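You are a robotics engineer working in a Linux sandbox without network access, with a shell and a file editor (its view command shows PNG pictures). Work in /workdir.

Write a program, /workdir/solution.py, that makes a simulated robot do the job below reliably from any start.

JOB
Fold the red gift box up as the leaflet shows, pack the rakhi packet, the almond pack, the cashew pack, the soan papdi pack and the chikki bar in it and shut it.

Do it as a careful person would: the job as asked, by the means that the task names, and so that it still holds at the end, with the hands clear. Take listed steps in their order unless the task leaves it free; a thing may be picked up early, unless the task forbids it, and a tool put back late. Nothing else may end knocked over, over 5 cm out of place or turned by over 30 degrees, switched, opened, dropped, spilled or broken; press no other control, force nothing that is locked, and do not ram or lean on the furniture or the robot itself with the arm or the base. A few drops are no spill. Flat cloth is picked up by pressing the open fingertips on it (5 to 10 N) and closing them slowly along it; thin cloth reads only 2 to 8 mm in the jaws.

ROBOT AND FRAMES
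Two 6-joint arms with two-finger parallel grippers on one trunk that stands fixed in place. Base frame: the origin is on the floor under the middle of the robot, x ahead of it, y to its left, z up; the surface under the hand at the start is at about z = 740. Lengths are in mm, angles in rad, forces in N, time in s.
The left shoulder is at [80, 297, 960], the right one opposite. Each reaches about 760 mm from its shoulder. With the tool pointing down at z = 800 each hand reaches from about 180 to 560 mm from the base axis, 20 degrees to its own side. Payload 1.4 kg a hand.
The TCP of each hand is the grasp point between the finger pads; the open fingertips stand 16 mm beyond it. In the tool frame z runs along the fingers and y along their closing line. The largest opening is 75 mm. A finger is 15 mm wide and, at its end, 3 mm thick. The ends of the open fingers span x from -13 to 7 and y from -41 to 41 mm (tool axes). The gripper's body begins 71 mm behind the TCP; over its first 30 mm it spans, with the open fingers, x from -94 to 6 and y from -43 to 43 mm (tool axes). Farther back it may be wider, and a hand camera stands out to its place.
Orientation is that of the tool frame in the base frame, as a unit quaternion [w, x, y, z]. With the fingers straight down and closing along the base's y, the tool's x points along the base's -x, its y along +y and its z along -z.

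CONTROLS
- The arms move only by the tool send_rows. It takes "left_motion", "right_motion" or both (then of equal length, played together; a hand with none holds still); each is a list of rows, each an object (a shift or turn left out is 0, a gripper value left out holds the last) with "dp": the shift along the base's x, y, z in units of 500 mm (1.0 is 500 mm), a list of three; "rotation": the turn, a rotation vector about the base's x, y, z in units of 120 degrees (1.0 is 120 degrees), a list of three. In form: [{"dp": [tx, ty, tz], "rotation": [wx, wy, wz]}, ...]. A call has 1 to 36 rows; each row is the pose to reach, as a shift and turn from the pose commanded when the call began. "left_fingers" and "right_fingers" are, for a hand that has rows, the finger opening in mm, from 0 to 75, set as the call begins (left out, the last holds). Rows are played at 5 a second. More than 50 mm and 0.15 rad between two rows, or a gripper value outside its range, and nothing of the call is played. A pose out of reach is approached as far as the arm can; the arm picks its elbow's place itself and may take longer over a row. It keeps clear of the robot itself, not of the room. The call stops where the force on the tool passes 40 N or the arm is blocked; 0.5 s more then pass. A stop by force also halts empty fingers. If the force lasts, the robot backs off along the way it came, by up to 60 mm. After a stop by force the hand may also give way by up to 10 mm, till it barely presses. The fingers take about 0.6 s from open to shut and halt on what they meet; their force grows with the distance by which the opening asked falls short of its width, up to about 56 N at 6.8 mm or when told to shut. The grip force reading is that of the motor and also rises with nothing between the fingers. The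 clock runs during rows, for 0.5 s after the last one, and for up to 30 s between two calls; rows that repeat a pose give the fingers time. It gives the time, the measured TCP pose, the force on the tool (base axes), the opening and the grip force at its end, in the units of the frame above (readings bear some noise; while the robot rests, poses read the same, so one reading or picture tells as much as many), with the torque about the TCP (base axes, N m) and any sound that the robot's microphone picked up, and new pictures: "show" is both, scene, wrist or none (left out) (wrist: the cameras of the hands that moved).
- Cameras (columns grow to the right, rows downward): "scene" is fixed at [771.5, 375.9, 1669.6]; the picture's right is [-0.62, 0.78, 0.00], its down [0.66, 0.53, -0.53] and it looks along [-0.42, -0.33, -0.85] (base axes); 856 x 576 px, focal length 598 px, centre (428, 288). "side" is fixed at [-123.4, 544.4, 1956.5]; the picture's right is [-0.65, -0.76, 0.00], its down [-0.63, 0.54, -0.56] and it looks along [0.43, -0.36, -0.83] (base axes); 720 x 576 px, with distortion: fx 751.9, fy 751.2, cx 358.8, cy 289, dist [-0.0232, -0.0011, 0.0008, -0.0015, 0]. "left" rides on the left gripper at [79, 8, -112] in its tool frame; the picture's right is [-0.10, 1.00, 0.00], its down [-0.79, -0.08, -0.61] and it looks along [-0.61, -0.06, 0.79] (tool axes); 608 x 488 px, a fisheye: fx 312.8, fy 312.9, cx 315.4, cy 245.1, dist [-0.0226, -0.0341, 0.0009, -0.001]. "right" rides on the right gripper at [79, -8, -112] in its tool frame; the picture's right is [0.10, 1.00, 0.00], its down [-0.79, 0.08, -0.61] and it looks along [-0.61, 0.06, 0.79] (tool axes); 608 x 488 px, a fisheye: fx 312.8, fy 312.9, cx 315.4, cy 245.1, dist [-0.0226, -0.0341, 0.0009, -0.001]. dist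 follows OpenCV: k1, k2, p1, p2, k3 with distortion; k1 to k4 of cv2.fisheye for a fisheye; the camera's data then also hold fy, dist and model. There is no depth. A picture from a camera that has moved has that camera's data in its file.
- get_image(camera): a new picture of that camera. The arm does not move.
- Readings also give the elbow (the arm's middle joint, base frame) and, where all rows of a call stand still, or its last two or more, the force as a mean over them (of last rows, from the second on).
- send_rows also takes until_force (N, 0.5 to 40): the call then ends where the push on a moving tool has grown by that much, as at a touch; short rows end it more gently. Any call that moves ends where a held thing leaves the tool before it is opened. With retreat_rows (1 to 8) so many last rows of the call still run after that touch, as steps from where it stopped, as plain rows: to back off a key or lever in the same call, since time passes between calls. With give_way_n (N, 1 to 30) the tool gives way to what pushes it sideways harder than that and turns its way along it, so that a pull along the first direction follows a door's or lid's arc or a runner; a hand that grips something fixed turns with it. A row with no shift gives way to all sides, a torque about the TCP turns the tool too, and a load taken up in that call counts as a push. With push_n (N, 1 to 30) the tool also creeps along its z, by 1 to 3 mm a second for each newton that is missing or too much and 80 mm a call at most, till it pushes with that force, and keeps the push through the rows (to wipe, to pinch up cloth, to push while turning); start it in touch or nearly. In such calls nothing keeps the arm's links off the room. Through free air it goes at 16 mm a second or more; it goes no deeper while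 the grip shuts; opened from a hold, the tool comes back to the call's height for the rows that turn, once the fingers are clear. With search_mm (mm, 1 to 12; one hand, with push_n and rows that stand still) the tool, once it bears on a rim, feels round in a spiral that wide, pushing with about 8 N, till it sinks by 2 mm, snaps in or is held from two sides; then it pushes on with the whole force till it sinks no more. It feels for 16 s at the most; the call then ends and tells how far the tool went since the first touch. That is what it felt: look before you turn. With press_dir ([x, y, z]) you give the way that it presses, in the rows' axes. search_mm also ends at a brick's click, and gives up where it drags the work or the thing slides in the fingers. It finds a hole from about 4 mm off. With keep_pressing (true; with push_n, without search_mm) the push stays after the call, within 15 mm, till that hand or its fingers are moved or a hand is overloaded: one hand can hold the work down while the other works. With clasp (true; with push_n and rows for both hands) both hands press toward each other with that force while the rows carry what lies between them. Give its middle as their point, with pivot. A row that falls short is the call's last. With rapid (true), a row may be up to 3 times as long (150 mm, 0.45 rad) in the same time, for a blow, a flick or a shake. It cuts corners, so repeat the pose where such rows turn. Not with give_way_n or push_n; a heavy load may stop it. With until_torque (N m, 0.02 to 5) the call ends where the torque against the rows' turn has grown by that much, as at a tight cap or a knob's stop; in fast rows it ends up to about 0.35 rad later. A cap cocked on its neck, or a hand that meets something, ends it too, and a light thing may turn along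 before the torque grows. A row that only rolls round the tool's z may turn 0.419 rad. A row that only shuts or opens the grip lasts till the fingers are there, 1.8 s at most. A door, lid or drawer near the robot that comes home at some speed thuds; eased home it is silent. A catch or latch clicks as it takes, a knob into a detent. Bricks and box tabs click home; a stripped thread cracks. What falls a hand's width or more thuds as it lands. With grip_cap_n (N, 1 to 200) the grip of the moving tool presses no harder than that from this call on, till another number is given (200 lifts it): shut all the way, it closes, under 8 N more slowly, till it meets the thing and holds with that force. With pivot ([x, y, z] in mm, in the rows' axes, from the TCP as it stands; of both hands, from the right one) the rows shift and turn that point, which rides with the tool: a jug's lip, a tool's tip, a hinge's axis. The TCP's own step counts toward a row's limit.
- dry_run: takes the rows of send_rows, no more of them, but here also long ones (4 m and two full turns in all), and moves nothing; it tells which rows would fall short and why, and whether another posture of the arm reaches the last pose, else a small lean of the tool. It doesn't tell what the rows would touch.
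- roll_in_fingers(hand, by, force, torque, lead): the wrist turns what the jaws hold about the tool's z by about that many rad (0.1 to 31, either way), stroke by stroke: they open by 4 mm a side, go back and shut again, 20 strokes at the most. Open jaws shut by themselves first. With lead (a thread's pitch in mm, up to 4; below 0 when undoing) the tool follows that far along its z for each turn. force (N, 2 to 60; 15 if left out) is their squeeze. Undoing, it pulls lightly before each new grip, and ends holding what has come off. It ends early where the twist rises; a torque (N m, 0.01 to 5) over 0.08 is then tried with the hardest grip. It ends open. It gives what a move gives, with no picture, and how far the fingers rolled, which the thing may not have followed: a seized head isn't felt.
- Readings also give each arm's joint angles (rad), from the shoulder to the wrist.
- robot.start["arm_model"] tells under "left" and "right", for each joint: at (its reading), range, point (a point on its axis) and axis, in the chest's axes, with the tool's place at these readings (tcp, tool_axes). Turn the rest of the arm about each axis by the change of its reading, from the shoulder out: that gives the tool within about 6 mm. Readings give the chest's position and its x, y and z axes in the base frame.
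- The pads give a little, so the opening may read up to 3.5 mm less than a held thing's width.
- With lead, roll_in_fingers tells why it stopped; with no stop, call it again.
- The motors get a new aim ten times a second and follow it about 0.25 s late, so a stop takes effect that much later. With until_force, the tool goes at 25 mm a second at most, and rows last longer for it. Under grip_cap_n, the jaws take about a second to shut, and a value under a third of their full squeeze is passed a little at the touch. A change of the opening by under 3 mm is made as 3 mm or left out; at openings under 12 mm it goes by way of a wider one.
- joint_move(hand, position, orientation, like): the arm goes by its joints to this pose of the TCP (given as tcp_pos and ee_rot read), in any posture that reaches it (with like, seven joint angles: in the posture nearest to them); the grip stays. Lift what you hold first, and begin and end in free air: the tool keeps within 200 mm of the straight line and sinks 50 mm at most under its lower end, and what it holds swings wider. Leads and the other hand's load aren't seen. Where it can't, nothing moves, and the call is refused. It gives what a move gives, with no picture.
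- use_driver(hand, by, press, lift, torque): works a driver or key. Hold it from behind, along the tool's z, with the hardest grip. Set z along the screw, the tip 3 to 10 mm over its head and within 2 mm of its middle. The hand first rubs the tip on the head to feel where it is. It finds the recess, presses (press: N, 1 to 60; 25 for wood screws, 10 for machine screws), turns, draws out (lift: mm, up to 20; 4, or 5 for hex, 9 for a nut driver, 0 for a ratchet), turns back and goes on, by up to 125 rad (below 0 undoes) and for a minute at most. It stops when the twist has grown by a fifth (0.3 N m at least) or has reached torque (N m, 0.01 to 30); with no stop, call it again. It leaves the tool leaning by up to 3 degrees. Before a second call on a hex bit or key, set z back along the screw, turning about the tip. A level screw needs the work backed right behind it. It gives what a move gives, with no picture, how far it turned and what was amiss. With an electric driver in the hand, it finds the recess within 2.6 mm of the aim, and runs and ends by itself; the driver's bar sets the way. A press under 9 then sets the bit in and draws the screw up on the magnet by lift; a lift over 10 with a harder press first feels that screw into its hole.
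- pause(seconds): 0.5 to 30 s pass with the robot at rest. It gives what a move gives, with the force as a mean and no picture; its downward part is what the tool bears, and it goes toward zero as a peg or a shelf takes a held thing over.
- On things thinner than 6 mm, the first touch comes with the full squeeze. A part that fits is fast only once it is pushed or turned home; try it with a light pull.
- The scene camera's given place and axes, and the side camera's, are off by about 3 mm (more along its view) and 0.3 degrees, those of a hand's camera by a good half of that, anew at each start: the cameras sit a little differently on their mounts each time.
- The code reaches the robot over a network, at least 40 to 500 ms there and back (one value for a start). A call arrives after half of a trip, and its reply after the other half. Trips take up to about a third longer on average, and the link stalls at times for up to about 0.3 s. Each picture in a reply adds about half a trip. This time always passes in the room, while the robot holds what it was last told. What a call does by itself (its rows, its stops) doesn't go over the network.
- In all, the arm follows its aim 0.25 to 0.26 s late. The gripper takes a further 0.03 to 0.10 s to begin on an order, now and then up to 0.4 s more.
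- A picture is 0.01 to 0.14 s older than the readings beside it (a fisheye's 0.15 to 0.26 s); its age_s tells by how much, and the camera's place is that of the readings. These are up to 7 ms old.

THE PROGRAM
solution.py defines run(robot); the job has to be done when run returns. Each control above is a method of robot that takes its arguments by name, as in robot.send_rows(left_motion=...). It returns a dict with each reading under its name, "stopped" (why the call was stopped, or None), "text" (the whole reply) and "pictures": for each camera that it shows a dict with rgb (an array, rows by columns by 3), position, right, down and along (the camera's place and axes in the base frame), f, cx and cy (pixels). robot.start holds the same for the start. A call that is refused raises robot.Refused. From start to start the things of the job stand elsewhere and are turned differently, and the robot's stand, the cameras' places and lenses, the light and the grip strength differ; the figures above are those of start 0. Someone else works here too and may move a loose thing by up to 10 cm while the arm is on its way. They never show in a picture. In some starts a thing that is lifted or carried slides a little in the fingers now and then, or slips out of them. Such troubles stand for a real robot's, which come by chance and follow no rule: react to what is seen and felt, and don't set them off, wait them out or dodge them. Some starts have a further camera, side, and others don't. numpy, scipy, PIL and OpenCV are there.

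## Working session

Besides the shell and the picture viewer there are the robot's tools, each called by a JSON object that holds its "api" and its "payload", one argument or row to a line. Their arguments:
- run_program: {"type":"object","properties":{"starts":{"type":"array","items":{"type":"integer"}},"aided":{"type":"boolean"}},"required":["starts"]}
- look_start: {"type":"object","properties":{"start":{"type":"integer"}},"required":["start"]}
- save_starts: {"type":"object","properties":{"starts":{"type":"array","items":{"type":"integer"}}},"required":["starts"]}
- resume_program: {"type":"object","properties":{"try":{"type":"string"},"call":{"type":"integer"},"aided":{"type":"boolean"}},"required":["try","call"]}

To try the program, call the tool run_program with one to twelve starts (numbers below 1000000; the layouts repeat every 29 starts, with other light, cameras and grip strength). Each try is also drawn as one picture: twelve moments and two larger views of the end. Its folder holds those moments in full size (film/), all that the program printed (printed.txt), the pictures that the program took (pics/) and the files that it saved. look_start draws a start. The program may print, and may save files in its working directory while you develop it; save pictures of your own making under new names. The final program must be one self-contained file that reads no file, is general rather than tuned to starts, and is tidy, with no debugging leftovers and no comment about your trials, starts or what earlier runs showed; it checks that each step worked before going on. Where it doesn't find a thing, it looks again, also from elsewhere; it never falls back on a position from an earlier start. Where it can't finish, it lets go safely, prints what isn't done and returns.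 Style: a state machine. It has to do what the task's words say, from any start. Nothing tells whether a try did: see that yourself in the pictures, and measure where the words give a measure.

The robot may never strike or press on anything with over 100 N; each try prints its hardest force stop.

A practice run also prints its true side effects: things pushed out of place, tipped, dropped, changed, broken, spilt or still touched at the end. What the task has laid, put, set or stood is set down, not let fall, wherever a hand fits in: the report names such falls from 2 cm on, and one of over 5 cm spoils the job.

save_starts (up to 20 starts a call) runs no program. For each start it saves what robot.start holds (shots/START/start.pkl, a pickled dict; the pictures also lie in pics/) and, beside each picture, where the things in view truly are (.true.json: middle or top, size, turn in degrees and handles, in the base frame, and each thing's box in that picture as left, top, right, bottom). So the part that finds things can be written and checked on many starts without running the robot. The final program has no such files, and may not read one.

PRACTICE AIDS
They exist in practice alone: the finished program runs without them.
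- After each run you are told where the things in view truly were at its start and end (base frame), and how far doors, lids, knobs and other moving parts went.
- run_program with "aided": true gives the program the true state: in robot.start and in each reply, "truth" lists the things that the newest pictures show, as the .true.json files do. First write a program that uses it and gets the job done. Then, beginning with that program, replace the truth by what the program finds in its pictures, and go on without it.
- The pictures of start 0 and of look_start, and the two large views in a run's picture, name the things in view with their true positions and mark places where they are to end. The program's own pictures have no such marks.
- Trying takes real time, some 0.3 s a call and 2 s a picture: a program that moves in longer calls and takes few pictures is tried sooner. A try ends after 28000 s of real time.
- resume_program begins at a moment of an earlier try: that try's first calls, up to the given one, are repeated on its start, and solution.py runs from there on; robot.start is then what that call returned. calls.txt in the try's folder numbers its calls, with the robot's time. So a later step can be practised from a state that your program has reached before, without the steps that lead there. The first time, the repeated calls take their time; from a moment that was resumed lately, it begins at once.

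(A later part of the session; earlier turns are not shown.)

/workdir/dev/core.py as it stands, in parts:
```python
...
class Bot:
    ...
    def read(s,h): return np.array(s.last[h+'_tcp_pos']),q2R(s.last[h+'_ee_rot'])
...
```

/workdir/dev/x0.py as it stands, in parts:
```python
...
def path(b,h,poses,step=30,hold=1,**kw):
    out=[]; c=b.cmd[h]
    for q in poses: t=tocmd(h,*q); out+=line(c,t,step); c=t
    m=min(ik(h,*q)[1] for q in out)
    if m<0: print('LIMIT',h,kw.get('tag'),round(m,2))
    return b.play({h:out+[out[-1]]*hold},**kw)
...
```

View /tmp/a.png

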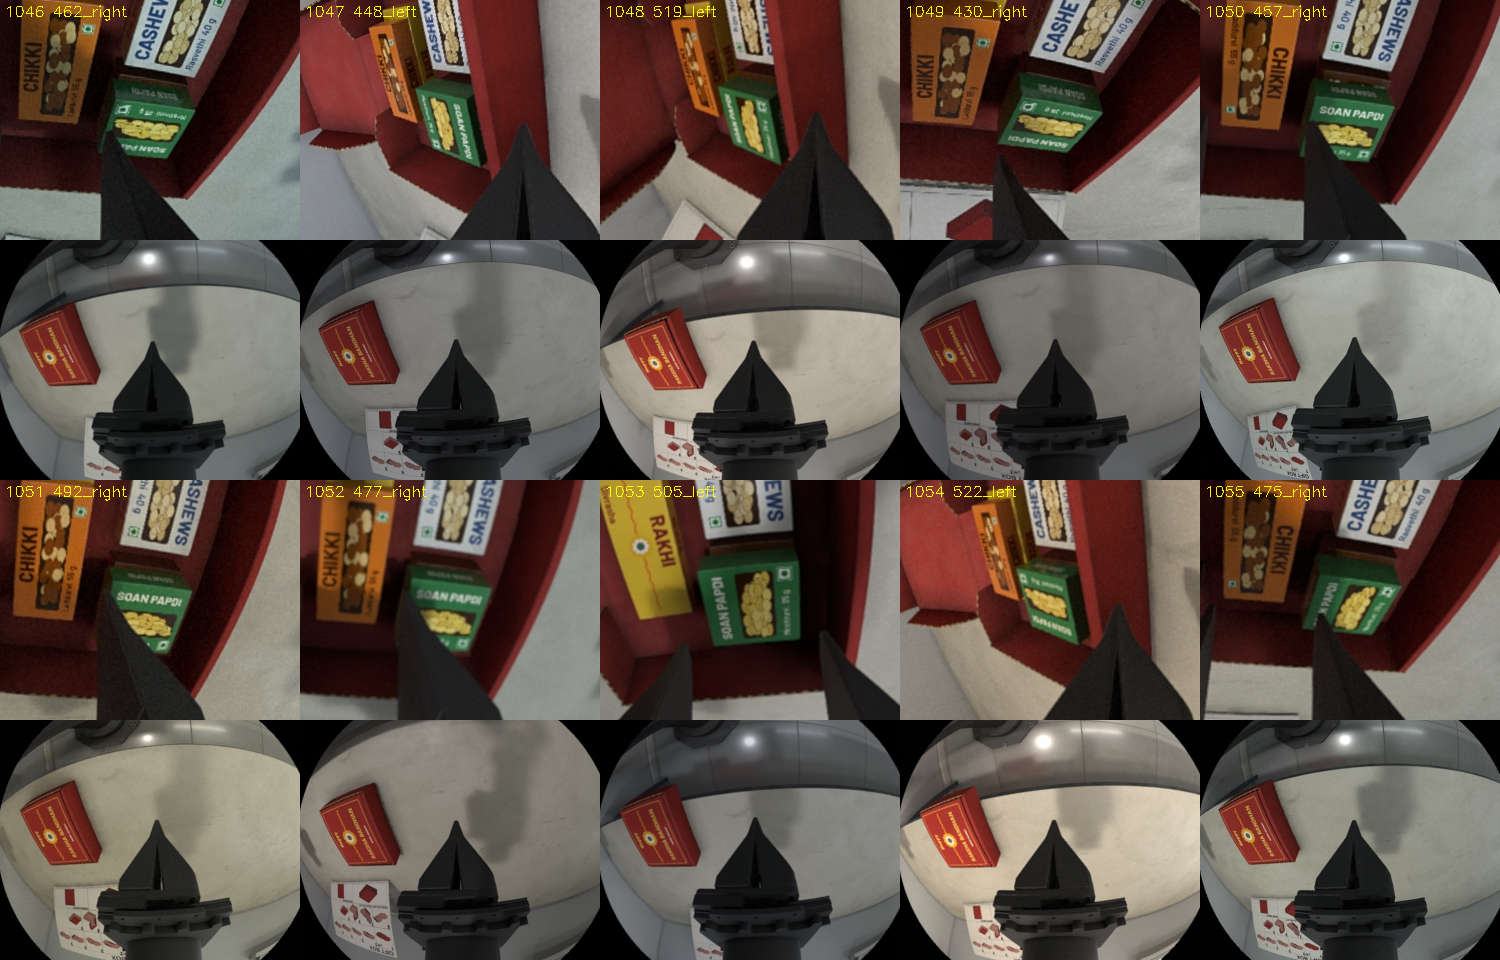

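```bash
cd /workdir/runs; ls 084_start1053/pics | grep png | tail -34 | tr '\n' ' '; cat > /tmp/c2.py <<'EOF'
import glob,os,cv2,numpy as np
P=sorted(glob.glob('/workdir/runs/084_start1053/pics/*.png'),key=lambda p:int(os.path.basename(p).split('_')[0]))
W=[p for p in P if int(os.path.basename(p).split('_')[0])>505 and not p.endswith('side.png')]
W=W[:2]+W[-14:-4]
T=[]
for p in W:
    e=cv2.resize(cv2.imread(p),(304,244),interpolation=cv2.INTER_AREA); e=np.clip(e*1.4,0,255).astype('u1'); cv2.putText(e,os.path.basename(p)[:-4],(4,16),0,.5,(0,255,255),1); T.append(e)
cv2.imwrite('/tmp/a.png',np.vstack([np.hstack(T[i:i+4]) for i in range(0,12,4)]))
EOF
python3 /tmp/c2.py; for s in 1051 1053 1054; do grep -v "send_rows$\|get_image$" 084_start$s/calls.txt | head -8 | cut -c1-160; done
```

```text
452_side.png 457_left.png 458_scene.png 459_side.png 460_left.png 461_scene.png 462_side.png 466_left.png 467_scene.png 468_side.png 469_left.png 470_scene.png 471_side.png 478_left.png 483_left.png 484_left.png 488_left.png 489_scene.png 490_side.png 491_left.png 497_left.png 505_left.png 507_right.png 513_right.png 521_right.png 523_left.png 524_left.png 530_left.png 537_right.png 540_scene.png 541_side.png 542_left.png 543_scene.png 544_side.png Traceback (most recent call last):
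  File "/tmp/c2.py", line 8, in <module>
    cv2.imwrite('/tmp/a.png',np.vstack([np.hstack(T[i:i+4]) for i in range(0,12,4)]))
                                        ~~~~~~~~~^^^^^^^^^^
    return _nx.concatenate(arrs, 1, dtype=dtype, casting=casting)
           ~~~~~~~~~~~~~~~^^^^^^^^^^^^^^^^^^^^^^^^^^^^^^^^^^^^^^^
ValueError: need at least one array to concatenate
```

View /tmp/a.png

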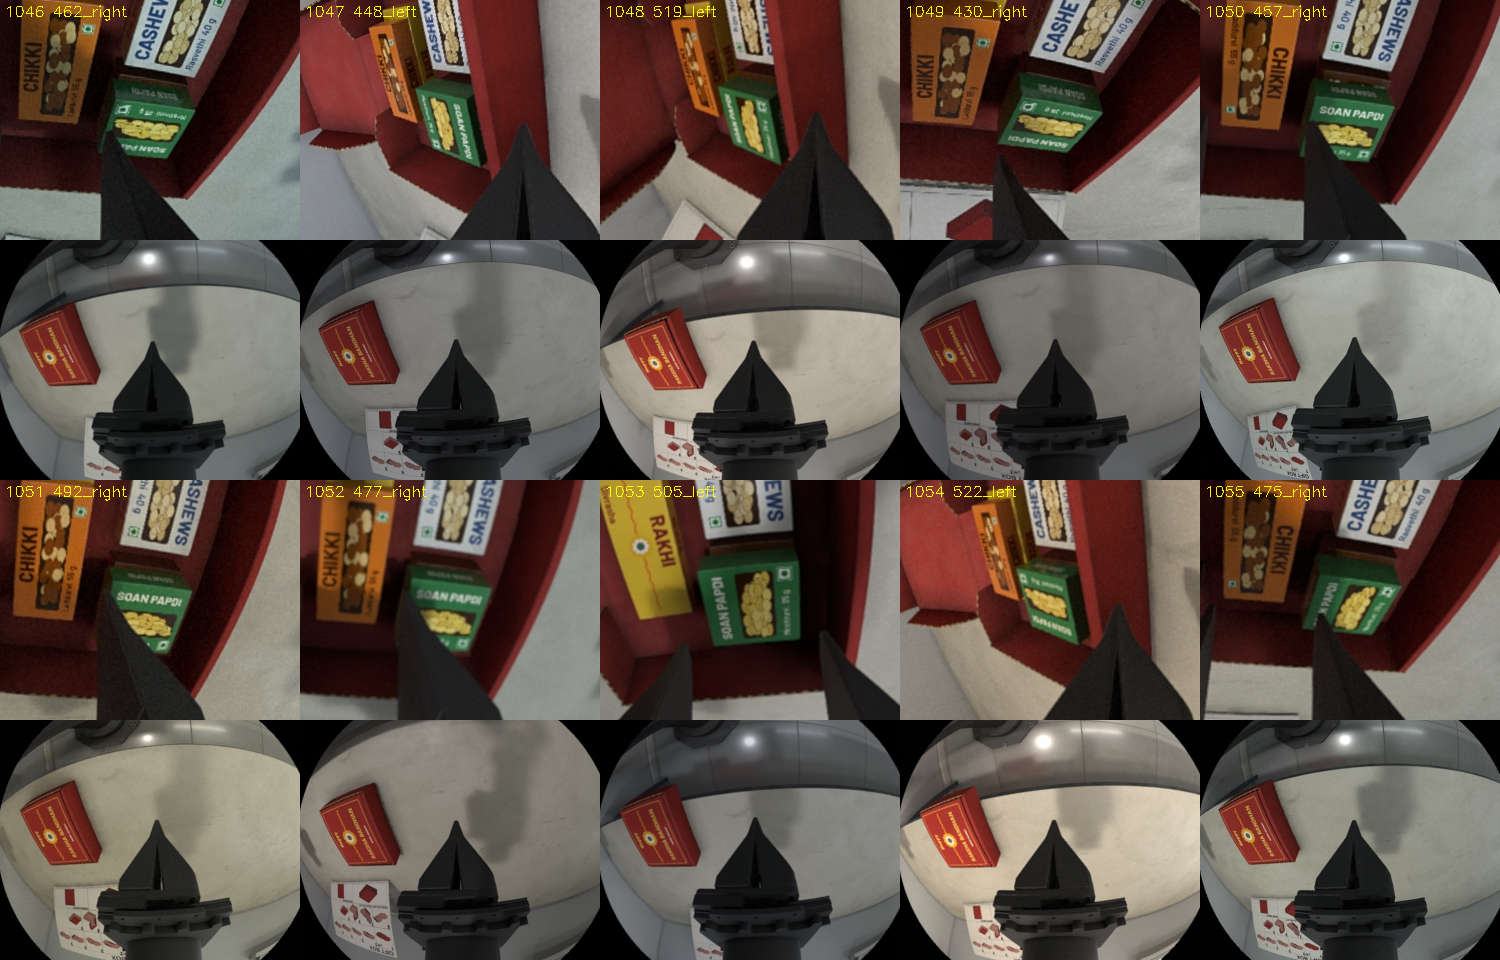

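```bash
cd /workdir/runs/084_start1053/pics; python3 -c "
import cv2,numpy as np
T=[np.clip(cv2.resize(cv2.imread(n+'.png'),(380,305),interpolation=cv2.INTER_AREA)*1.4,0,255).astype('u1') for n in ('521_right','523_left','540_scene')]
cv2.imwrite('/tmp/b.png',np.hstack(T))"
```

```text
(no output)
```

View /tmp/b.png

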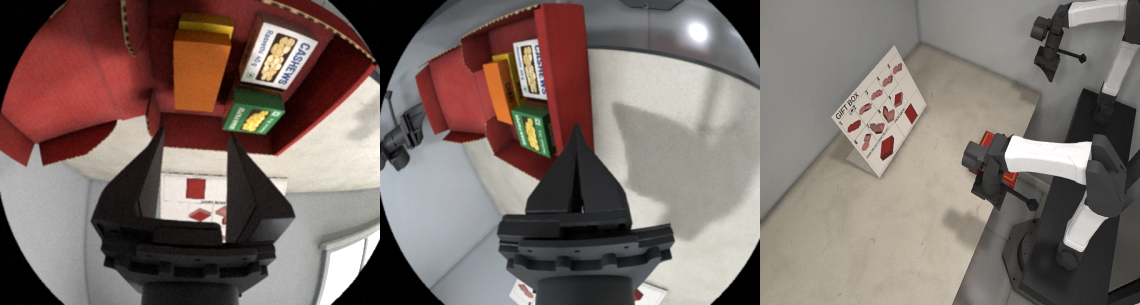

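```bash
cd /workdir; cmp solution.py /tmp/final_084.py && echo same; python3 -m pyflakes solution.py 2>&1 | head; grep -n -i "trial\b\|start [0-9]\|earlier\|debug\|todo\|\btest\b\|run [0-9]" solution.py | cut -c1-150; python3 - <<'EOF'
import re
s=open('/workdir/solution.py').read()
print('triple blanks',len(re.findall(r'\n{4,}',s)),'trailing ws',len(re.findall(r' +\n',s)),'prints',re.findall(r'print\(.{0,30}',s))
EOF
```

```text
same
python3.13: No module named pyflakes
1989:            gains = np.array([sum(explained(self.tracker.frames(**{**changed, **trial})) for explained in views)
1990:                              for trial in trials])
1991:            off = np.array([max(abs(angle - angles[crease]) for crease, angle in trial.items()) for trial in trials])
triple blanks 0 trailing ws 0 prints ['print("Giving up:", reason)', 'print("Trouble:", trouble)', 'print("Not done: " + ", ".join(undon']
```

{"api": "run_program", "payload": {
  "starts": [1056,1057,1058,1059,1060,1061,1062]
}}

```text
start 1056: the program ran to its end; ended at 901 s after 437 calls; force stops 0; side effects: none; picture: runs/085_start1056/film.png
truly, at the start (base frame, mm): red gift box middle [408.0, 62.0, 742.0], turned -170.0 degrees; rakhi packet middle [321.0, 450.0, 748.0], turned -17.0 degrees; red gift box inside top [408.0, 60.0, 743.0], turned -170.0 degrees; almond pack middle [437.0, 437.0, 750.0], turned -163.0 degrees; cashew pack middle [535.0, 453.0, 750.0], turned -93.0 degrees; soan papdi pack middle [339.0, 312.0, 750.0], turned -61.0 degrees; chikki bar middle [442.0, -360.0, 748.0], turned -114.0 degrees; red gift box inner wall middle [377.0, 232.0, 742.0], turned to 0.0 degrees (shut 90.0, open 0.0); red gift box wall top middle [382.0, 203.0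, 742.0], turned to -0.0 degrees (shut 90.0, open 0.0); red gift box front wall middle [387.0, 174.0, 742.0], turned to -0.0 degrees (shut 90.0, open 0.0); red gift box right front ear middle [262.0, 150.0, 742.0], turned to -0.0 degrees (shut 90.0, open 0.0); red gift box right lid wing middle [333.0, -180.0, 742.0], turned to 0.0 degrees (shut 90.0, open 0.0); red gift box lid flap middle [466.0, -257.0, 742.0], turned to -0.0 degrees (shut 90.0, open 0.0); red gift box left front ear middle [513.0, 196.0, 742.0], turned to -0.0 degrees (shut 90.0, open 0.0); red gift box lid middle [448.0, -156.0, 741.0], turned to 0.1 degrees (shut 90.0, open 0.0); red gift box right side middle [282.0, 39.0, 742.0], turned to -0.0 degrees (shut 90.0, open 0.0)
truly, at the end (base frame, mm): red gift box wall top middle [384.0, 132.0, 795.0], turned to 80.8 degrees (shut 90.0, open 0.0); red gift box front wall middle [384.0, 136.0, 768.0], turned to 89.5 degrees (shut 90.0, open 0.0); red gift box inner wall middle [384.0, 129.0, 770.0], turned to 98.3 degrees (shut 90.0, open 0.0); red gift box lid flap middle [385.0, 124.0, 771.0], turned to 87.0 degrees (shut 90.0, open 0.0); red gift box lid middle [388.0, 42.0, 794.0], turned to 92.7 degrees (shut 90.0, open 0.0); red gift box right side middle [286.0, 45.0, 768.0], turned to 89.6 degrees (shut 90.0, open 0.0); red gift box right lid wing middle [292.0, 41.0, 773.0], turned to 92.7 degrees (shut 90.0, open 0.0); red gift box right back ear middle [319.0, -38.0, 768.0], turned to 89.5 degrees (shut 90.0, open 0.0); red gift box back wall middle [392.0, -39.0, 768.0], turned to 87.7 degrees (shut 90.0, open 0.0); red gift box left lid wing middle [483.0, 49.0, 773.0], turned to 95.7 degrees (shut 90.0, open 0.0); red gift box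 left side middle [489.0, 53.0, 768.0], turned to 89.6 degrees (shut 90.0, open 0.0)
truly, parts that move: red gift box inner wall turns from 90 (shut) to 0 (open) degrees: 0 at the start, -0.3 to 107.3 on the way, 98.3 at the end; red gift box wall top turns from 90 (shut) to 0 (open) degrees: -0 at the start, -0 to 97.4 on the way, 80.8 at the end; red gift box front wall turns from 90 (shut) to 0 (open) degrees: -0 at the start, -0.3 to 90.5 on the way, 89.5 at the end; red gift box right front ear turns from 90 (shut) to 0 (open) degrees: -0 at the start, -78.8 to 172 on the way, 89.6 at the end; red gift box right lid wing turns from 90 (shut) to 0 (open) degrees: 0 at the start, 0 to 172 on the way, 92.7 at the end; red gift box lid flap turns from 90 (shut) to 0 (open) degrees: -0 at the start, -0 to 153.6 on the way, 87 at the end; red gift box left front ear turns from 90 (shut) to 0 (open) degrees: -0 at the start, -76.8 to 169.1 on the way, 89.6 at the end; red gift box lid turns from 90 (shut) to 0 (open) degrees: 0.1 at the start, -1.3 to 93.6 on the way, 92.7 at the end
The box is folded, packed and shut.

start 1057: the program ran to its end; ended at 978 s after 473 calls; force stops 0; side effects: none; picture: runs/085_start1057/film.png
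truly, at the start (base frame, mm): red gift box middle [525.0, 55.0, 741.0], turned 149.0 degrees; rakhi packet middle [400.0, 338.0, 748.0], turned -105.0 degrees; red gift box inside top [525.0, 53.0, 743.0], turned 149.0 degrees; almond pack middle [651.0, 414.0, 750.0], turned 43.0 degrees; cashew pack middle [538.0, 356.0, 750.0], turned -1.0 degrees; soan papdi pack middle [699.0, 310.0, 750.0], turned 164.0 degrees; chikki bar middle [586.0, -294.0, 748.0], turned 106.0 degrees; red gift box right lid wing middle [308.0, -76.0, 741.0], turned to 0.0 degrees (shut 90.0, open 0.0); red gift box right back ear middle [358.0, 25.0, 741.0], turned to 0.0 degrees (shut 90.0, open 0.0); red gift box lid middle [410.0, -134.0, 741.0], turned to -0.0 degrees (shut 90.0, open 0.0); red gift box lid flap middle [356.0, -222.0, 741.0], turned to 0.0 degrees (shut 90.0, open 0.0); red gift box back wall middle [466.0, -42.0, 741.0], turned to -0.0 degrees (shut 90.0, open 0.0); red gift box right side middle [416.0, 122.0, 741.0], turned to 0.0 degrees (shut 90.0, open 0.0); red gift box right front ear middle [475.0, 217.0, 741.0], turned to -0.0 degrees (shut 90.0, open 0.0); red gift box left lid wing middle [508.0, -198.0, 741.0], turned to 0.0 degrees (shut 90.0, open 0.0); red gift box left back ear middle [576.0, -108.0, 741.0], turned to 0.0 degrees (shut 90.0, open 0.0)
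truly, at the end (base frame, mm): red gift box wall top middle [401.0, 137.0, 795.0], turned to 80.9 degrees (shut 90.0, open 0.0); red gift box front wall middle [401.0, 141.0, 768.0], turned to 89.5 degrees (shut 90.0, open 0.0); red gift box inner wall middle [401.0, 134.0, 770.0], turned to 98.2 degrees (shut 90.0, open 0.0); red gift box lid flap middle [401.0, 129.0, 769.0], turned to 86.4 degrees (shut 90.0, open 0.0); red gift box right side middle [302.0, 51.0, 768.0], turned to 89.6 degrees (shut 90.0, open 0.0); red gift box right lid wing middle [308.0, 48.0, 772.0], turned to 93.1 degrees (shut 90.0, open 0.0); red gift box lid middle [403.0, 47.0, 793.0], turned to 93.4 degrees (shut 90.0, open 0.0); red gift box right back ear middle [333.0, -31.0, 768.0], turned to 89.5 degrees (shut 90.0, open 0.0); red gift box back wall middle [405.0, -34.0, 768.0], turned to 87.7 degrees (shut 90.0, open 0.0); red gift box left side middle [505.0, 56.0, 768.0], turned to 89.7 degrees (shut 90.0, open 0.0)
truly, parts that move: red gift box right lid wing turns from 90 (shut) to 0 (open) degrees: 0 at the start, 0 to 172 on the way, 93.1 at the end; red gift box right back ear turns from 90 (shut) to 0 (open) degrees: 0 at the start, -78.8 to 169.7 on the way, 89.5 at the end; red gift box lid turns from 90 (shut) to 0 (open) degrees: -0 at the start, -1.4 to 93.8 on the way, 93.4 at the end; red gift box lid flap turns from 90 (shut) to 0 (open) degrees: 0 at the start, 0 to 150.2 on the way, 86.4 at the end; red gift box back wall turns from 90 (shut) to 0 (open) degrees: -0 at the start, -4.7 to 90.5 on the way, 87.7 at the end; red gift box right side turns from 90 (shut) to 0 (open) degrees: 0 at the start, -0.1 to 161.4 on the way, 89.6 at the end; red gift box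 right front ear turns from 90 (shut) to 0 (open) degrees: -0 at the start, -76.7 to 169 on the way, 89.6 at the end; red gift box left lid wing turns from 90 (shut) to 0 (open) degrees: 0 at the start, 0 to 172 on the way, 95.1 at the end
The box is folded, packed and shut.

start 1058: the program ran to its end; ended at 1047 s after 477 calls; force stops 0; side effects: none; picture: runs/085_start1058/film.png
truly, at the start (base frame, mm): red gift box middle [339.0, -27.0, 741.0], turned -179.0 degrees; rakhi packet middle [287.0, 364.0, 748.0], turned -17.0 degrees; red gift box inside top [339.0, -29.0, 743.0], turned -179.0 degrees; almond pack middle [334.0, 242.0, 750.0], turned -86.0 degrees; cashew pack middle [478.0, 216.0, 750.0], turned 12.0 degrees; soan papdi pack middle [581.0, 120.0, 750.0], turned 133.0 degrees; chikki bar middle [481.0, -363.0, 748.0], turned -125.0 degrees; red gift box back wall middle [340.0, -140.0, 741.0], turned to -0.0 degrees (shut 90.0, open 0.0); red gift box right back ear middle [212.0, -141.0, 741.0], turned to 0.0 degrees (shut 90.0, open 0.0); red gift box right side middle [211.0, -28.0, 741.0], turned to 0.0 degrees (shut 90.0, open 0.0); red gift box inner wall middle [337.0, 145.0, 741.0], turned to -0.0 degrees (shut 90.0, open 0.0); red gift box wall top middle [338.0, 116.0, 741.0], turned to -0.0 degrees (shut 90.0, open 0.0); red gift box front wall middle [338.0, 86.0, 741.0], turned to -0.0 degrees (shut 90.0, open 0.0); red gift box lid middle [341.0, -248.0, 741.0], turned to 0.0 degrees (shut 90.0, open 0.0); red gift box left back ear middle [468.0, -138.0, 741.0], turned to 0.0 degrees (shut 90.0, open 0.0); red gift box right front ear middle [210.0, 84.0, 741.0], turned to -0.0 degrees (shut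 90.0, open 0.0)
truly, at the end (base frame, mm): red gift box middle [387.0, 48.0, 741.0], turned -179.0 degrees; red gift box wall top middle [385.0, 131.0, 795.0], turned to 81.5 degrees (shut 90.0, open 0.0); red gift box front wall middle [385.0, 135.0, 768.0], turned to 89.5 degrees (shut 90.0, open 0.0); red gift box inner wall middle [385.0, 128.0, 769.0], turned to 97.6 degrees (shut 90.0, open 0.0); red gift box lid flap middle [385.0, 123.0, 774.0], turned to 87.9 degrees (shut 90.0, open 0.0); red gift box right lid wing middle [292.0, 42.0, 775.0], turned to 94.6 degrees (shut 90.0, open 0.0); red gift box right side middle [285.0, 45.0, 768.0], turned to 89.6 degrees (shut 90.0, open 0.0); red gift box lid middle [387.0, 41.0, 795.0], turned to 91.7 degrees (shut 90.0, open 0.0); red gift box right back ear middle [317.0, -37.0, 768.0], turned to 89.5 degrees (shut 90.0, open 0.0); red gift box back wall middle [389.0, -40.0, 768.0], turned to 87.6 degrees (shut 90.0, open 0.0); red gift box left lid wing middle [482.0, 47.0, 775.0], turned to 96.1 degrees (shut 90.0, open 0.0); red gift box left side middle [489.0, 50.0, 768.0], turned to 89.6 degrees (shut 90.0, open 0.0); gift box leaflet middle [706.0, -195.0, 873.0], turned -87.0 degrees
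truly, parts that move: red gift box back wall turns from 90 (shut) to 0 (open) degrees: -0 at the start, -5.6 to 90.5 on the way, 87.6 at the end; red gift box right back ear turns from 90 (shut) to 0 (open) degrees: 0 at the start, -78.8 to 172 on the way, 89.5 at the end; red gift box right side turns from 90 (shut) to 0 (open) degrees: 0 at the start, 0 to 161.7 on the way, 89.6 at the end; red gift box inner wall turns from 90 (shut) to 0 (open) degrees: -0 at the start, -0.5 to 109 on the way, 97.6 at the end; red gift box wall top turns from 90 (shut) to 0 (open) degrees: -0 at the start, -0 to 98.2 on the way, 81.5 at the end; red gift box front wall turns from 90 (shut) to 0 (open) degrees: -0 at the start, -0.3 to 90.5 on the way, 89.5 at the end; red gift box lid turns from 90 (shut) to 0 (open) degrees: 0 at the start, -1.4 to 92.7 on the way, 91.7 at the end; red gift box left back ear turns from 90 (shut) to 0 (open) degrees: 0 at the start, -77.5 to 171.2 on the way, 87.7 at the end
The box is folded, packed and shut.

start 1059: the program ran to its end; ended at 972 s after 478 calls; force stops 0; side effects: none; picture: runs/085_start1059/film.png
truly, at the start (base frame, mm): red gift box middle [422.0, 10.0, 741.0], turned 143.0 degrees; rakhi packet middle [431.0, 448.0, 748.0], turned -167.0 degrees; red gift box inside top [421.0, 9.0, 743.0], turned 143.0 degrees; almond pack middle [316.0, 271.0, 750.0], turned -165.0 degrees; cashew pack middle [550.0, 387.0, 750.0], turned 90.0 degrees; soan papdi pack middle [558.0, 271.0, 750.0], turned 162.0 degrees; chikki bar middle [394.0, -396.0, 748.0], turned -143.0 degrees; red gift box lid flap middle [228.0, -250.0, 741.0], turned to 0.0 degrees (shut 90.0, open 0.0); red gift box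 left lid wing middle [382.0, -240.0, 741.0], turned to 0.0 degrees (shut 90.0, open 0.0); red gift box lid middle [290.0, -167.0, 741.0], turned to -0.0 degrees (shut 90.0, open 0.0); red gift box left back ear middle [457.0, -157.0, 741.0], turned to 0.0 degrees (shut 90.0, open 0.0); red gift box right lid wing middle [193.0, -100.0, 741.0], turned to 0.0 degrees (shut 90.0, open 0.0); red gift box back wall middle [354.0, -81.0, 741.0], turned to -0.0 degrees (shut 90.0, open 0.0); red gift box right back ear middle [252.0, -4.0, 741.0], turned to 0.0 degrees (shut 90.0, open 0.0); red gift box left side middle [525.0, -67.0, 741.0], turned to 0.0 degrees (shut 90.0, open 0.0)
truly, at the end (base frame, mm): red gift box middle [388.0, 46.0, 741.0], turned -178.0 degrees; red gift box wall top middle [386.0, 129.0, 794.0], turned to 91.6 degrees (shut 90.0, open 0.0); red gift box front wall middle [385.0, 132.0, 768.0], turned to 89.5 degrees (shut 90.0, open 0.0); red gift box inner wall middle [386.0, 125.0, 768.0], turned to 87.6 degrees (shut 90.0, open 0.0); red gift box lid flap middle [386.0, 121.0, 772.0], turned to 87.4 degrees (shut 90.0, open 0.0); red gift box right lid wing middle [293.0, 39.0, 774.0], turned to 92.9 degrees (shut 90.0, open 0.0); red gift box lid middle [389.0, 39.0, 794.0], turned to 92.4 degrees (shut 90.0, open 0.0); red gift box right side middle [287.0, 42.0, 768.0], turned to 89.6 degrees (shut 90.0, open 0.0); red gift box right back ear middle [319.0, -40.0, 768.0], turned to 89.5 degrees (shut 90.0, open 0.0); red gift box back wall middle [392.0, -42.0, 768.0], turned to 87.6 degrees (shut 90.0, open 0.0); red gift box left lid wing middle [484.0, 45.0, 774.0], turned to 95.3 degrees (shut 90.0, open 0.0); red gift box left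 side middle [490.0, 49.0, 768.0], turned to 89.6 degrees (shut 90.0, open 0.0)
truly, parts that move: red gift box lid flap turns from 90 (shut) to 0 (open) degrees: 0 at the start, 0 to 153.4 on the way, 87.4 at the end; red gift box left lid wing turns from 90 (shut) to 0 (open) degrees: 0 at the start, 0 to 172 on the way, 95.3 at the end; red gift box lid turns from 90 (shut) to 0 (open) degrees: -0 at the start, -1.3 to 93.3 on the way, 92.4 at the end; red gift box left back ear turns from 90 (shut) to 0 (open) degrees: 0 at the start, -72.8 to 169.3 on the way, 87.8 at the end; red gift box right lid wing turns from 90 (shut) to 0 (open) degrees: 0 at the start, 0 to 172 on the way, 92.9 at the end; red gift box back wall turns from 90 (shut) to 0 (open) degrees: -0 at the start, -2.8 to 90.5 on the way, 87.6 at the end; red gift box right back ear turns from 90 (shut) to 0 (open) degrees: 0 at the start, -78.3 to 171.5 on the way, 89.5 at the end; red gift box left side turns from 90 (shut) to 0 (open) degrees: 0 at the start, 0 to 160.1 on the way, 89.6 at the end
The box is folded, packed and shut.

start 1060: the program ran to its end; ended at 870 s after 451 calls; force stops 0; side effects: none; picture: runs/085_start1060/film.png
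truly, at the start (base frame, mm): red gift box middle [359.0, 44.0, 741.0], turned 175.0 degrees; rakhi packet middle [380.0, 415.0, 748.0], turned -87.0 degrees; red gift box inside top [359.0, 42.0, 743.0], turned 175.0 degrees; almond pack middle [274.0, 304.0, 750.0], turned -147.0 degrees; cashew pack middle [496.0, 343.0, 750.0], turned 149.0 degrees; soan papdi pack middle [593.0, 172.0, 750.0], turned -5.0 degrees; chikki bar middle [275.0, -394.0, 748.0], turned 21.0 degrees; red gift box inner wall middle [375.0, 216.0, 741.0], turned to -0.0 degrees (shut 90.0, open 0.0); red gift box right back ear middle [221.0, -56.0, 741.0], turned to 0.0 degrees (shut 90.0, open 0.0); red gift box back wall middle [348.0, -69.0, 741.0], turned to -0.0 degrees (shut 90.0, open 0.0); red gift box wall top middle [373.0, 186.0, 741.0], turned to -0.0 degrees (shut 90.0, open 0.0); red gift box right side middle [232.0, 56.0, 741.0], turned to 0.0 degrees (shut 90.0, open 0.0); red gift box right lid wing middle [221.0, -169.0, 741.0], turned to 0.0 degrees (shut 90.0, open 0.0); red gift box front wall middle [370.0, 157.0, 741.0], turned to -0.0 degrees (shut 90.0, open 0.0); red gift box lid middle [338.0, -176.0, 741.0], turned to 0.0 degrees (shut 90.0, open 0.0); red gift box right front ear middle [242.0, 168.0, 741.0], turned to -0.0 degrees (shut 90.0, open 0.0)
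truly, at the end (base frame, mm): red gift box wall top middle [387.0, 138.0, 795.0], turned to 82.7 degrees (shut 90.0, open 0.0); red gift box front wall middle [387.0, 141.0, 768.0], turned to 89.5 degrees (shut 90.0, open 0.0); red gift box inner wall middle [387.0, 134.0, 769.0], turned to 96.4 degrees (shut 90.0, open 0.0); red gift box lid flap middle [387.0, 129.0, 769.0], turned to 86.4 degrees (shut 90.0, open 0.0); red gift box lid middle [392.0, 47.0, 793.0], turned to 93.4 degrees (shut 90.0, open 0.0); red gift box right side middle [290.0, 49.0, 768.0], turned to 89.6 degrees (shut 90.0, open 0.0); red gift box right lid wing middle [295.0, 45.0, 772.0], turned to 91.5 degrees (shut 90.0, open 0.0); red gift box right back ear middle [324.0, -33.0, 768.0], turned to 89.5 degrees (shut 90.0, open 0.0); red gift box back wall middle [396.0, -33.0, 768.0], turned to 87.7 degrees (shut 90.0, open 0.0); red gift box left lid wing middle [486.0, 55.0, 772.0], turned to 95.4 degrees (shut 90.0, open 0.0); red gift box left side middle [493.0, 60.0, 768.0], turned to 89.6 degrees (shut 90.0, open 0.0)
truly, parts that move: red gift box inner wall turns from 90 (shut) to 0 (open) degrees: -0 at the start, -0 to 106.7 on the way, 96.4 at the end; red gift box right back ear turns from 90 (shut) to 0 (open) degrees: 0 at the start, -78.8 to 171.2 on the way, 89.5 at the end; red gift box back wall turns from 90 (shut) to 0 (open) degrees: -0 at the start, -4.3 to 90.5 on the way, 87.7 at the end; red gift box wall top turns from 90 (shut) to 0 (open) degrees: -0 at the start, -0 to 97.2 on the way, 82.7 at the end; red gift box right side turns from 90 (shut) to 0 (open) degrees: 0 at the start, 0 to 161.4 on the way, 89.6 at the end; red gift box right lid wing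 turns from 90 (shut) to 0 (open) degrees: 0 at the start, 0 to 172 on the way, 91.5 at the end; red gift box front wall turns from 90 (shut) to 0 (open) degrees: -0 at the start, -0.3 to 90.5 on the way, 89.5 at the end; red gift box lid turns from 90 (shut) to 0 (open) degrees: 0 at the start, -1.3 to 93.8 on the way, 93.4 at the end
The box is folded, packed and shut.

start 1061: the program ran to its end; ended at 831 s after 461 calls; force stops 0; side effects: none; picture: runs/085_start1061/film.png
truly, at the start (base frame, mm): red gift box middle [428.0, 187.0, 742.0], turned -160.0 degrees; rakhi packet middle [499.0, 491.0, 748.0], turned 34.0 degrees; red gift box inside top [428.0, 185.0, 743.0], turned -160.0 degrees; almond pack middle [330.0, 349.0, 753.0], turned 174.0 degrees; cashew pack middle [604.0, 381.0, 750.0], turned 168.0 degrees; soan papdi pack middle [320.0, 506.0, 750.0], turned -42.0 degrees; chikki bar middle [504.0, -246.0, 748.0], turned 13.0 degrees; red gift box right back ear middle [345.0, 37.0, 741.0], turned to 0.0 degrees (shut 90.0, open 0.0); red gift box right lid wing middle [393.0, -65.0, 741.0], turned to 0.0 degrees (shut 90.0, open 0.0); red gift box right side middle [307.0, 143.0, 741.0], turned to 0.0 degrees (shut 90.0, open 0.0); red gift box back wall middle [466.0, 80.0, 741.0], turned to 0.0 degrees (shut 90.0, open 0.0); red gift box inner wall middle [369.0, 349.0, 741.0], turned to 0.0 degrees (shut 90.0, open 0.0); red gift box wall top middle [379.0, 321.0, 741.0], turned to -0.0 degrees (shut 90.0, open 0.0); red gift box lid middle [503.0, -22.0, 741.0], turned to 0.0 degrees (shut 90.0, open 0.0); red gift box front wall middle [389.0, 293.0, 741.0], turned to -0.0 degrees (shut 90.0, open 0.0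); red gift box right front ear middle [269.0, 249.0, 742.0], turned to -0.0 degrees (shut 90.0, open 0.0)
truly, at the end (base frame, mm): red gift box wall top middle [385.0, 136.0, 795.0], turned to 85.5 degrees (shut 90.0, open 0.0); red gift box front wall middle [384.0, 139.0, 768.0], turned to 89.5 degrees (shut 90.0, open 0.0); red gift box inner wall middle [385.0, 132.0, 769.0], turned to 93.7 degrees (shut 90.0, open 0.0); red gift box lid flap middle [385.0, 128.0, 769.0], turned to 86.4 degrees (shut 90.0, open 0.0); red gift box right side middle [286.0, 49.0, 768.0], turned to 89.7 degrees (shut 90.0, open 0.0); red gift box lid middle [388.0, 46.0, 793.0], turned to 93.4 degrees (shut 90.0, open 0.0); red gift box right lid wing middle [292.0, 45.0, 772.0], turned to 91.8 degrees (shut 90.0, open 0.0); red gift box right back ear middle [318.0, -33.0, 768.0], turned to 89.5 degrees (shut 90.0, open 0.0); red gift box back wall middle [391.0, -35.0, 768.0], turned to 87.7 degrees (shut 90.0, open 0.0); red gift box left lid wing middle [483.0, 52.0, 772.0], turned to 94.2 degrees (shut 90.0, open 0.0); red gift box left side middle [489.0, 56.0, 768.0], turned to 89.7 degrees (shut 90.0, open 0.0)
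truly, parts that move: red gift box right back ear turns from 90 (shut) to 0 (open) degrees: 0 at the start, -78.8 to 170.5 on the way, 89.5 at the end; red gift box right lid wing turns from 90 (shut) to 0 (open) degrees: 0 at the start, 0 to 172 on the way, 91.8 at the end; red gift box right side turns from 90 (shut) to 0 (open) degrees: 0 at the start, 0 to 161.6 on the way, 89.7 at the end; red gift box back wall turns from 90 (shut) to 0 (open) degrees: 0 at the start, -2.5 to 90.5 on the way, 87.7 at the end; red gift box inner wall turns from 90 (shut) to 0 (open) degrees: 0 at the start, -0.1 to 108.7 on the way, 93.7 at the end; red gift box wall top turns from 90 (shut) to 0 (open) degrees: -0 at the start, -0 to 97.8 on the way, 85.5 at the end; red gift box lid turns from 90 (shut) to 0 (open) degrees: 0 at the start, -1.4 to 94 on the way, 93.4 at the end; red gift box front wall turns from 90 (shut) to 0 (open) degrees: -0 at the start, -0.3 to 90.5 on the way, 89.5 at the end
The box is folded, packed and shut.

start 1062: the program ran to its end; ended at 930 s after 403 calls; force stops 0; side effects: none; picture: runs/085_start1062/film.png
truly, at the start (base frame, mm): red gift box middle [460.0, -52.0, 741.0], turned -169.0 degrees; rakhi packet middle [398.0, 199.0, 748.0], turned -179.0 degrees; red gift box inside top [461.0, -53.0, 743.0], turned -169.0 degrees; almond pack middle [379.0, 289.0, 750.0], turned -143.0 degrees; cashew pack middle [535.0, 354.0, 750.0], turned 107.0 degrees; soan papdi pack middle [625.0, 192.0, 750.0], turned -156.0 degrees; chikki bar middle [324.0, -489.0, 748.0], turned -173.0 degrees; red gift box right side middle [335.0, -77.0, 741.0], turned to 0.0 degrees (shut 90.0, open 0.0); red gift box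 right back ear middle [357.0, -187.0, 741.0], turned to 0.0 degrees (shut 90.0, open 0.0); red gift box right front ear middle [313.0, 34.0, 741.0], turned to -0.0 degrees (shut 90.0, open 0.0); red gift box back wall middle [483.0, -163.0, 741.0], turned to -0.0 degrees (shut 90.0, open 0.0); red gift box right lid wing middle [389.0, -295.0, 741.0], turned to 0.0 degrees (shut 90.0, open 0.0); red gift box front wall middle [438.0, 60.0, 741.0], turned to -0.0 degrees (shut 90.0, open 0.0); red gift box lid middle [504.0, -269.0, 741.0], turned to 0.0 degrees (shut 90.0, open 0.0); red gift box wall top middle [432.0, 89.0, 741.0], turned to -0.0 degrees (shut 90.0, open 0.0); red gift box inner wall middle [427.0, 118.0, 741.0], turned to -0.0 degrees (shut 90.0, open 0.0)
truly, at the end (base frame, mm): red gift box wall top middle [382.0, 129.0, 795.0], turned to 81.7 degrees (shut 90.0, open 0.0); red gift box front wall middle [382.0, 132.0, 768.0], turned to 89.5 degrees (shut 90.0, open 0.0); red gift box inner wall middle [382.0, 125.0, 769.0], turned to 97.4 degrees (shut 90.0, open 0.0); red gift box lid flap middle [383.0, 121.0, 770.0], turned to 86.6 degrees (shut 90.0, open 0.0); red gift box lid middle [385.0, 38.0, 793.0], turned to 93.2 degrees (shut 90.0, open 0.0); red gift box right side middle [284.0, 42.0, 768.0], turned to 89.6 degrees (shut 90.0, open 0.0); red gift box right lid wing middle [289.0, 38.0, 773.0], turned to 92.3 degrees (shut 90.0, open 0.0); red gift box right back ear middle [316.0, -40.0, 768.0], turned to 89.5 degrees (shut 90.0, open 0.0); red gift box back wall middle [388.0, -42.0, 768.0], turned to 87.7 degrees (shut 90.0, open 0.0); red gift box left lid wing middle [480.0, 45.0, 773.0], turned to 96.4 degrees (shut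 90.0, open 0.0); red gift box left side middle [487.0, 49.0, 768.0], turned to 89.6 degrees (shut 90.0, open 0.0)
truly, parts that move: red gift box right side turns from 90 (shut) to 0 (open) degrees: 0 at the start, 0 to 161.5 on the way, 89.6 at the end; red gift box right back ear turns from 90 (shut) to 0 (open) degrees: 0 at the start, -78.8 to 169.5 on the way, 89.5 at the end; red gift box right front ear turns from 90 (shut) to 0 (open) degrees: -0 at the start, -76.2 to 172 on the way, 89.6 at the end; red gift box back wall turns from 90 (shut) to 0 (open) degrees: -0 at the start, -4.4 to 90.5 on the way, 87.7 at the end; red gift box right lid wing turns from 90 (shut) to 0 (open) degrees: 0 at the start, 0 to 172 on the way, 92.3 at the end; red gift box front wall turns from 90 (shut) to 0 (open) degrees: -0 at the start, -0.3 to 90.5 on the way, 89.5 at the end; red gift box lid turns from 90 (shut) to 0 (open) degrees: 0 at the start, -1.1 to 93.5 on the way, 93.2 at the end; red gift box wall top turns from 90 (shut) to 0 (open) degrees: -0 at the start, -0 to 97.5 on the way, 81.7 at the end
The box is folded, packed and shut.
```

```bash
cd /workdir; cmp solution.py /tmp/final_084.py && echo same; python3 -m py_compile solution.py && echo compiled; wc -l solution.py; cat /tmp/chk.py; python3 /tmp/chk.py 085; ls -la /tmp/a.png
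```

```text
same
compiled
2472 solution.py
import sys,glob,os,cv2,numpy as np
tiles=[]
for d in sorted(glob.glob(f'/workdir/runs/{sys.argv[1]}_*')):
    P=sorted(glob.glob(d+'/pics/*.png'),key=lambda p:int(os.path.basename(p).split('_')[0]))
    W=[p for p in P if p.endswith(('left.png','right.png'))]
    def sc(p):
        im=cv2.imread(p); h=cv2.cvtColor(im,cv2.COLOR_BGR2HSV)
        m=(h[...,1]>90)&(h[...,2]>50)&(h[...,0]>35)&(h[...,0]<90); ys,xs=np.nonzero(m)
        return im,m.sum(),(xs.mean(),ys.mean()) if len(xs) else (300,240)
    cand=[(p,)+sc(p) for p in W[-9:]]
    cand=[c for c in cand if c[2]>250] or cand
    last=[c for c in cand if c[2]>0.45*max(x[2] for x in cand)][-1]
    x,y=last[3]; x=int(np.clip(x-150,0,308)); y=int(np.clip(y-120,0,248))
    a=last[1][y:y+240,x:x+300].astype(float); a=np.clip(a*170/np.percentile(a,97),0,255).astype('u1')
    b=cv2.imread([p for p in P if p.endswith('scene.png')][-1])
    e=cv2.imread(W[-1]); e=cv2.resize(e,(300,240),interpolation=cv2.INTER_AREA)
    t=np.vstack([a,e]).copy(); cv2.putText(t,d[-4:]+' '+os.path.basename(last[0])[:-4],(4,16),0,.5,(0,255,255),1); tiles.append(t)
tiles+=[tiles[0]*0]*(-len(tiles)%5)
cv2.imwrite('/tmp/a.png',np.vstack([np.hstack(tiles[i:i+5]) for i in range(0,len(tiles),5)]))
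-rw-r--r-- 1 agent agent 1472108 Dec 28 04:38 /tmp/a.png
```

View /tmp/a.png

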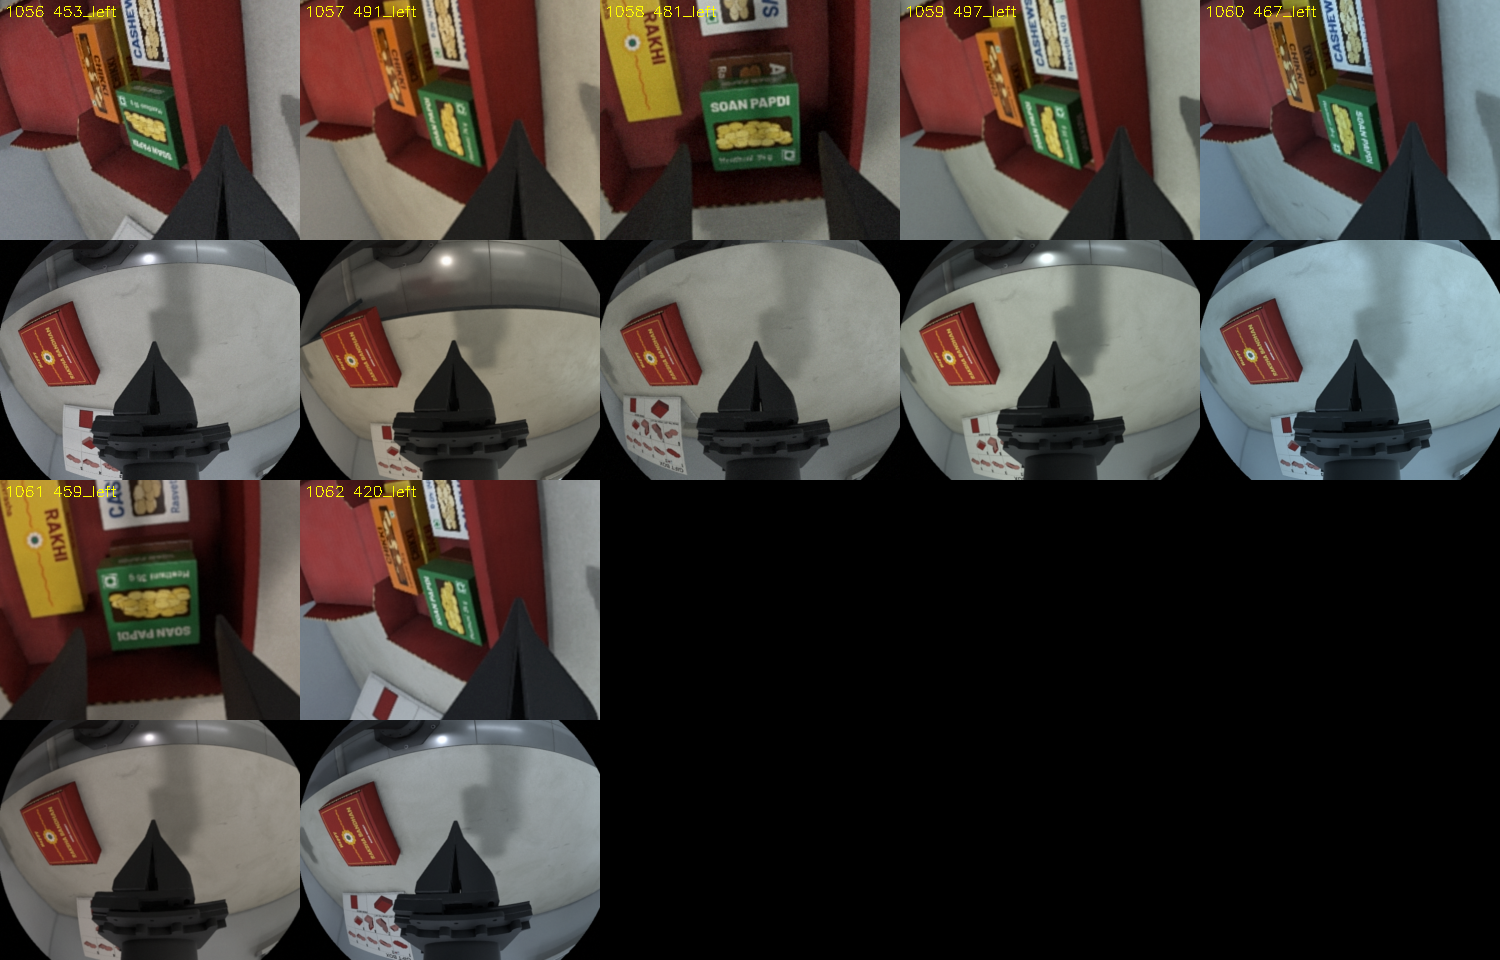

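```bash
cd /workdir; python3 - <<'E'
import glob,os,cv2,numpy as np
rows=[]
for s in ('1058','1061'):
    d=glob.glob(f'/workdir/runs/085_*{s}')[0]
    P=sorted(glob.glob(d+'/pics/*.png'),key=lambda p:int(os.path.basename(p).split('_')[0]))
    W=[p for p in P if p.endswith(('left.png','right.png'))][-8:]
    T=[]
    for p in W:
        a=cv2.imread(p).astype(float); a=np.clip(a*200/np.percentile(a,97),0,255).astype('u1')
        a=cv2.resize(a,(456,366),interpolation=cv2.INTER_AREA)
        cv2.putText(a,s+' '+os.path.basename(p)[:-4],(4,16),0,.55,(0,255,255),1); T.append(a)
    rows+= [np.hstack(T[:4]),np.hstack(T[4:])]
cv2.imwrite('/tmp/b.png',np.vstack(rows))
E
for d in runs/085_*; do echo $d; tail -n 3 $d/printed.txt; done
```

```text
runs/085_start1056
The box is folded, packed and shut.
runs/085_start1057
The box is folded, packed and shut.
runs/085_start1058
The box is folded, packed and shut.
runs/085_start1059
The box is folded, packed and shut.
runs/085_start1060
The box is folded, packed and shut.
runs/085_start1061
The box is folded, packed and shut.
runs/085_start1062
The box is folded, packed and shut.
```

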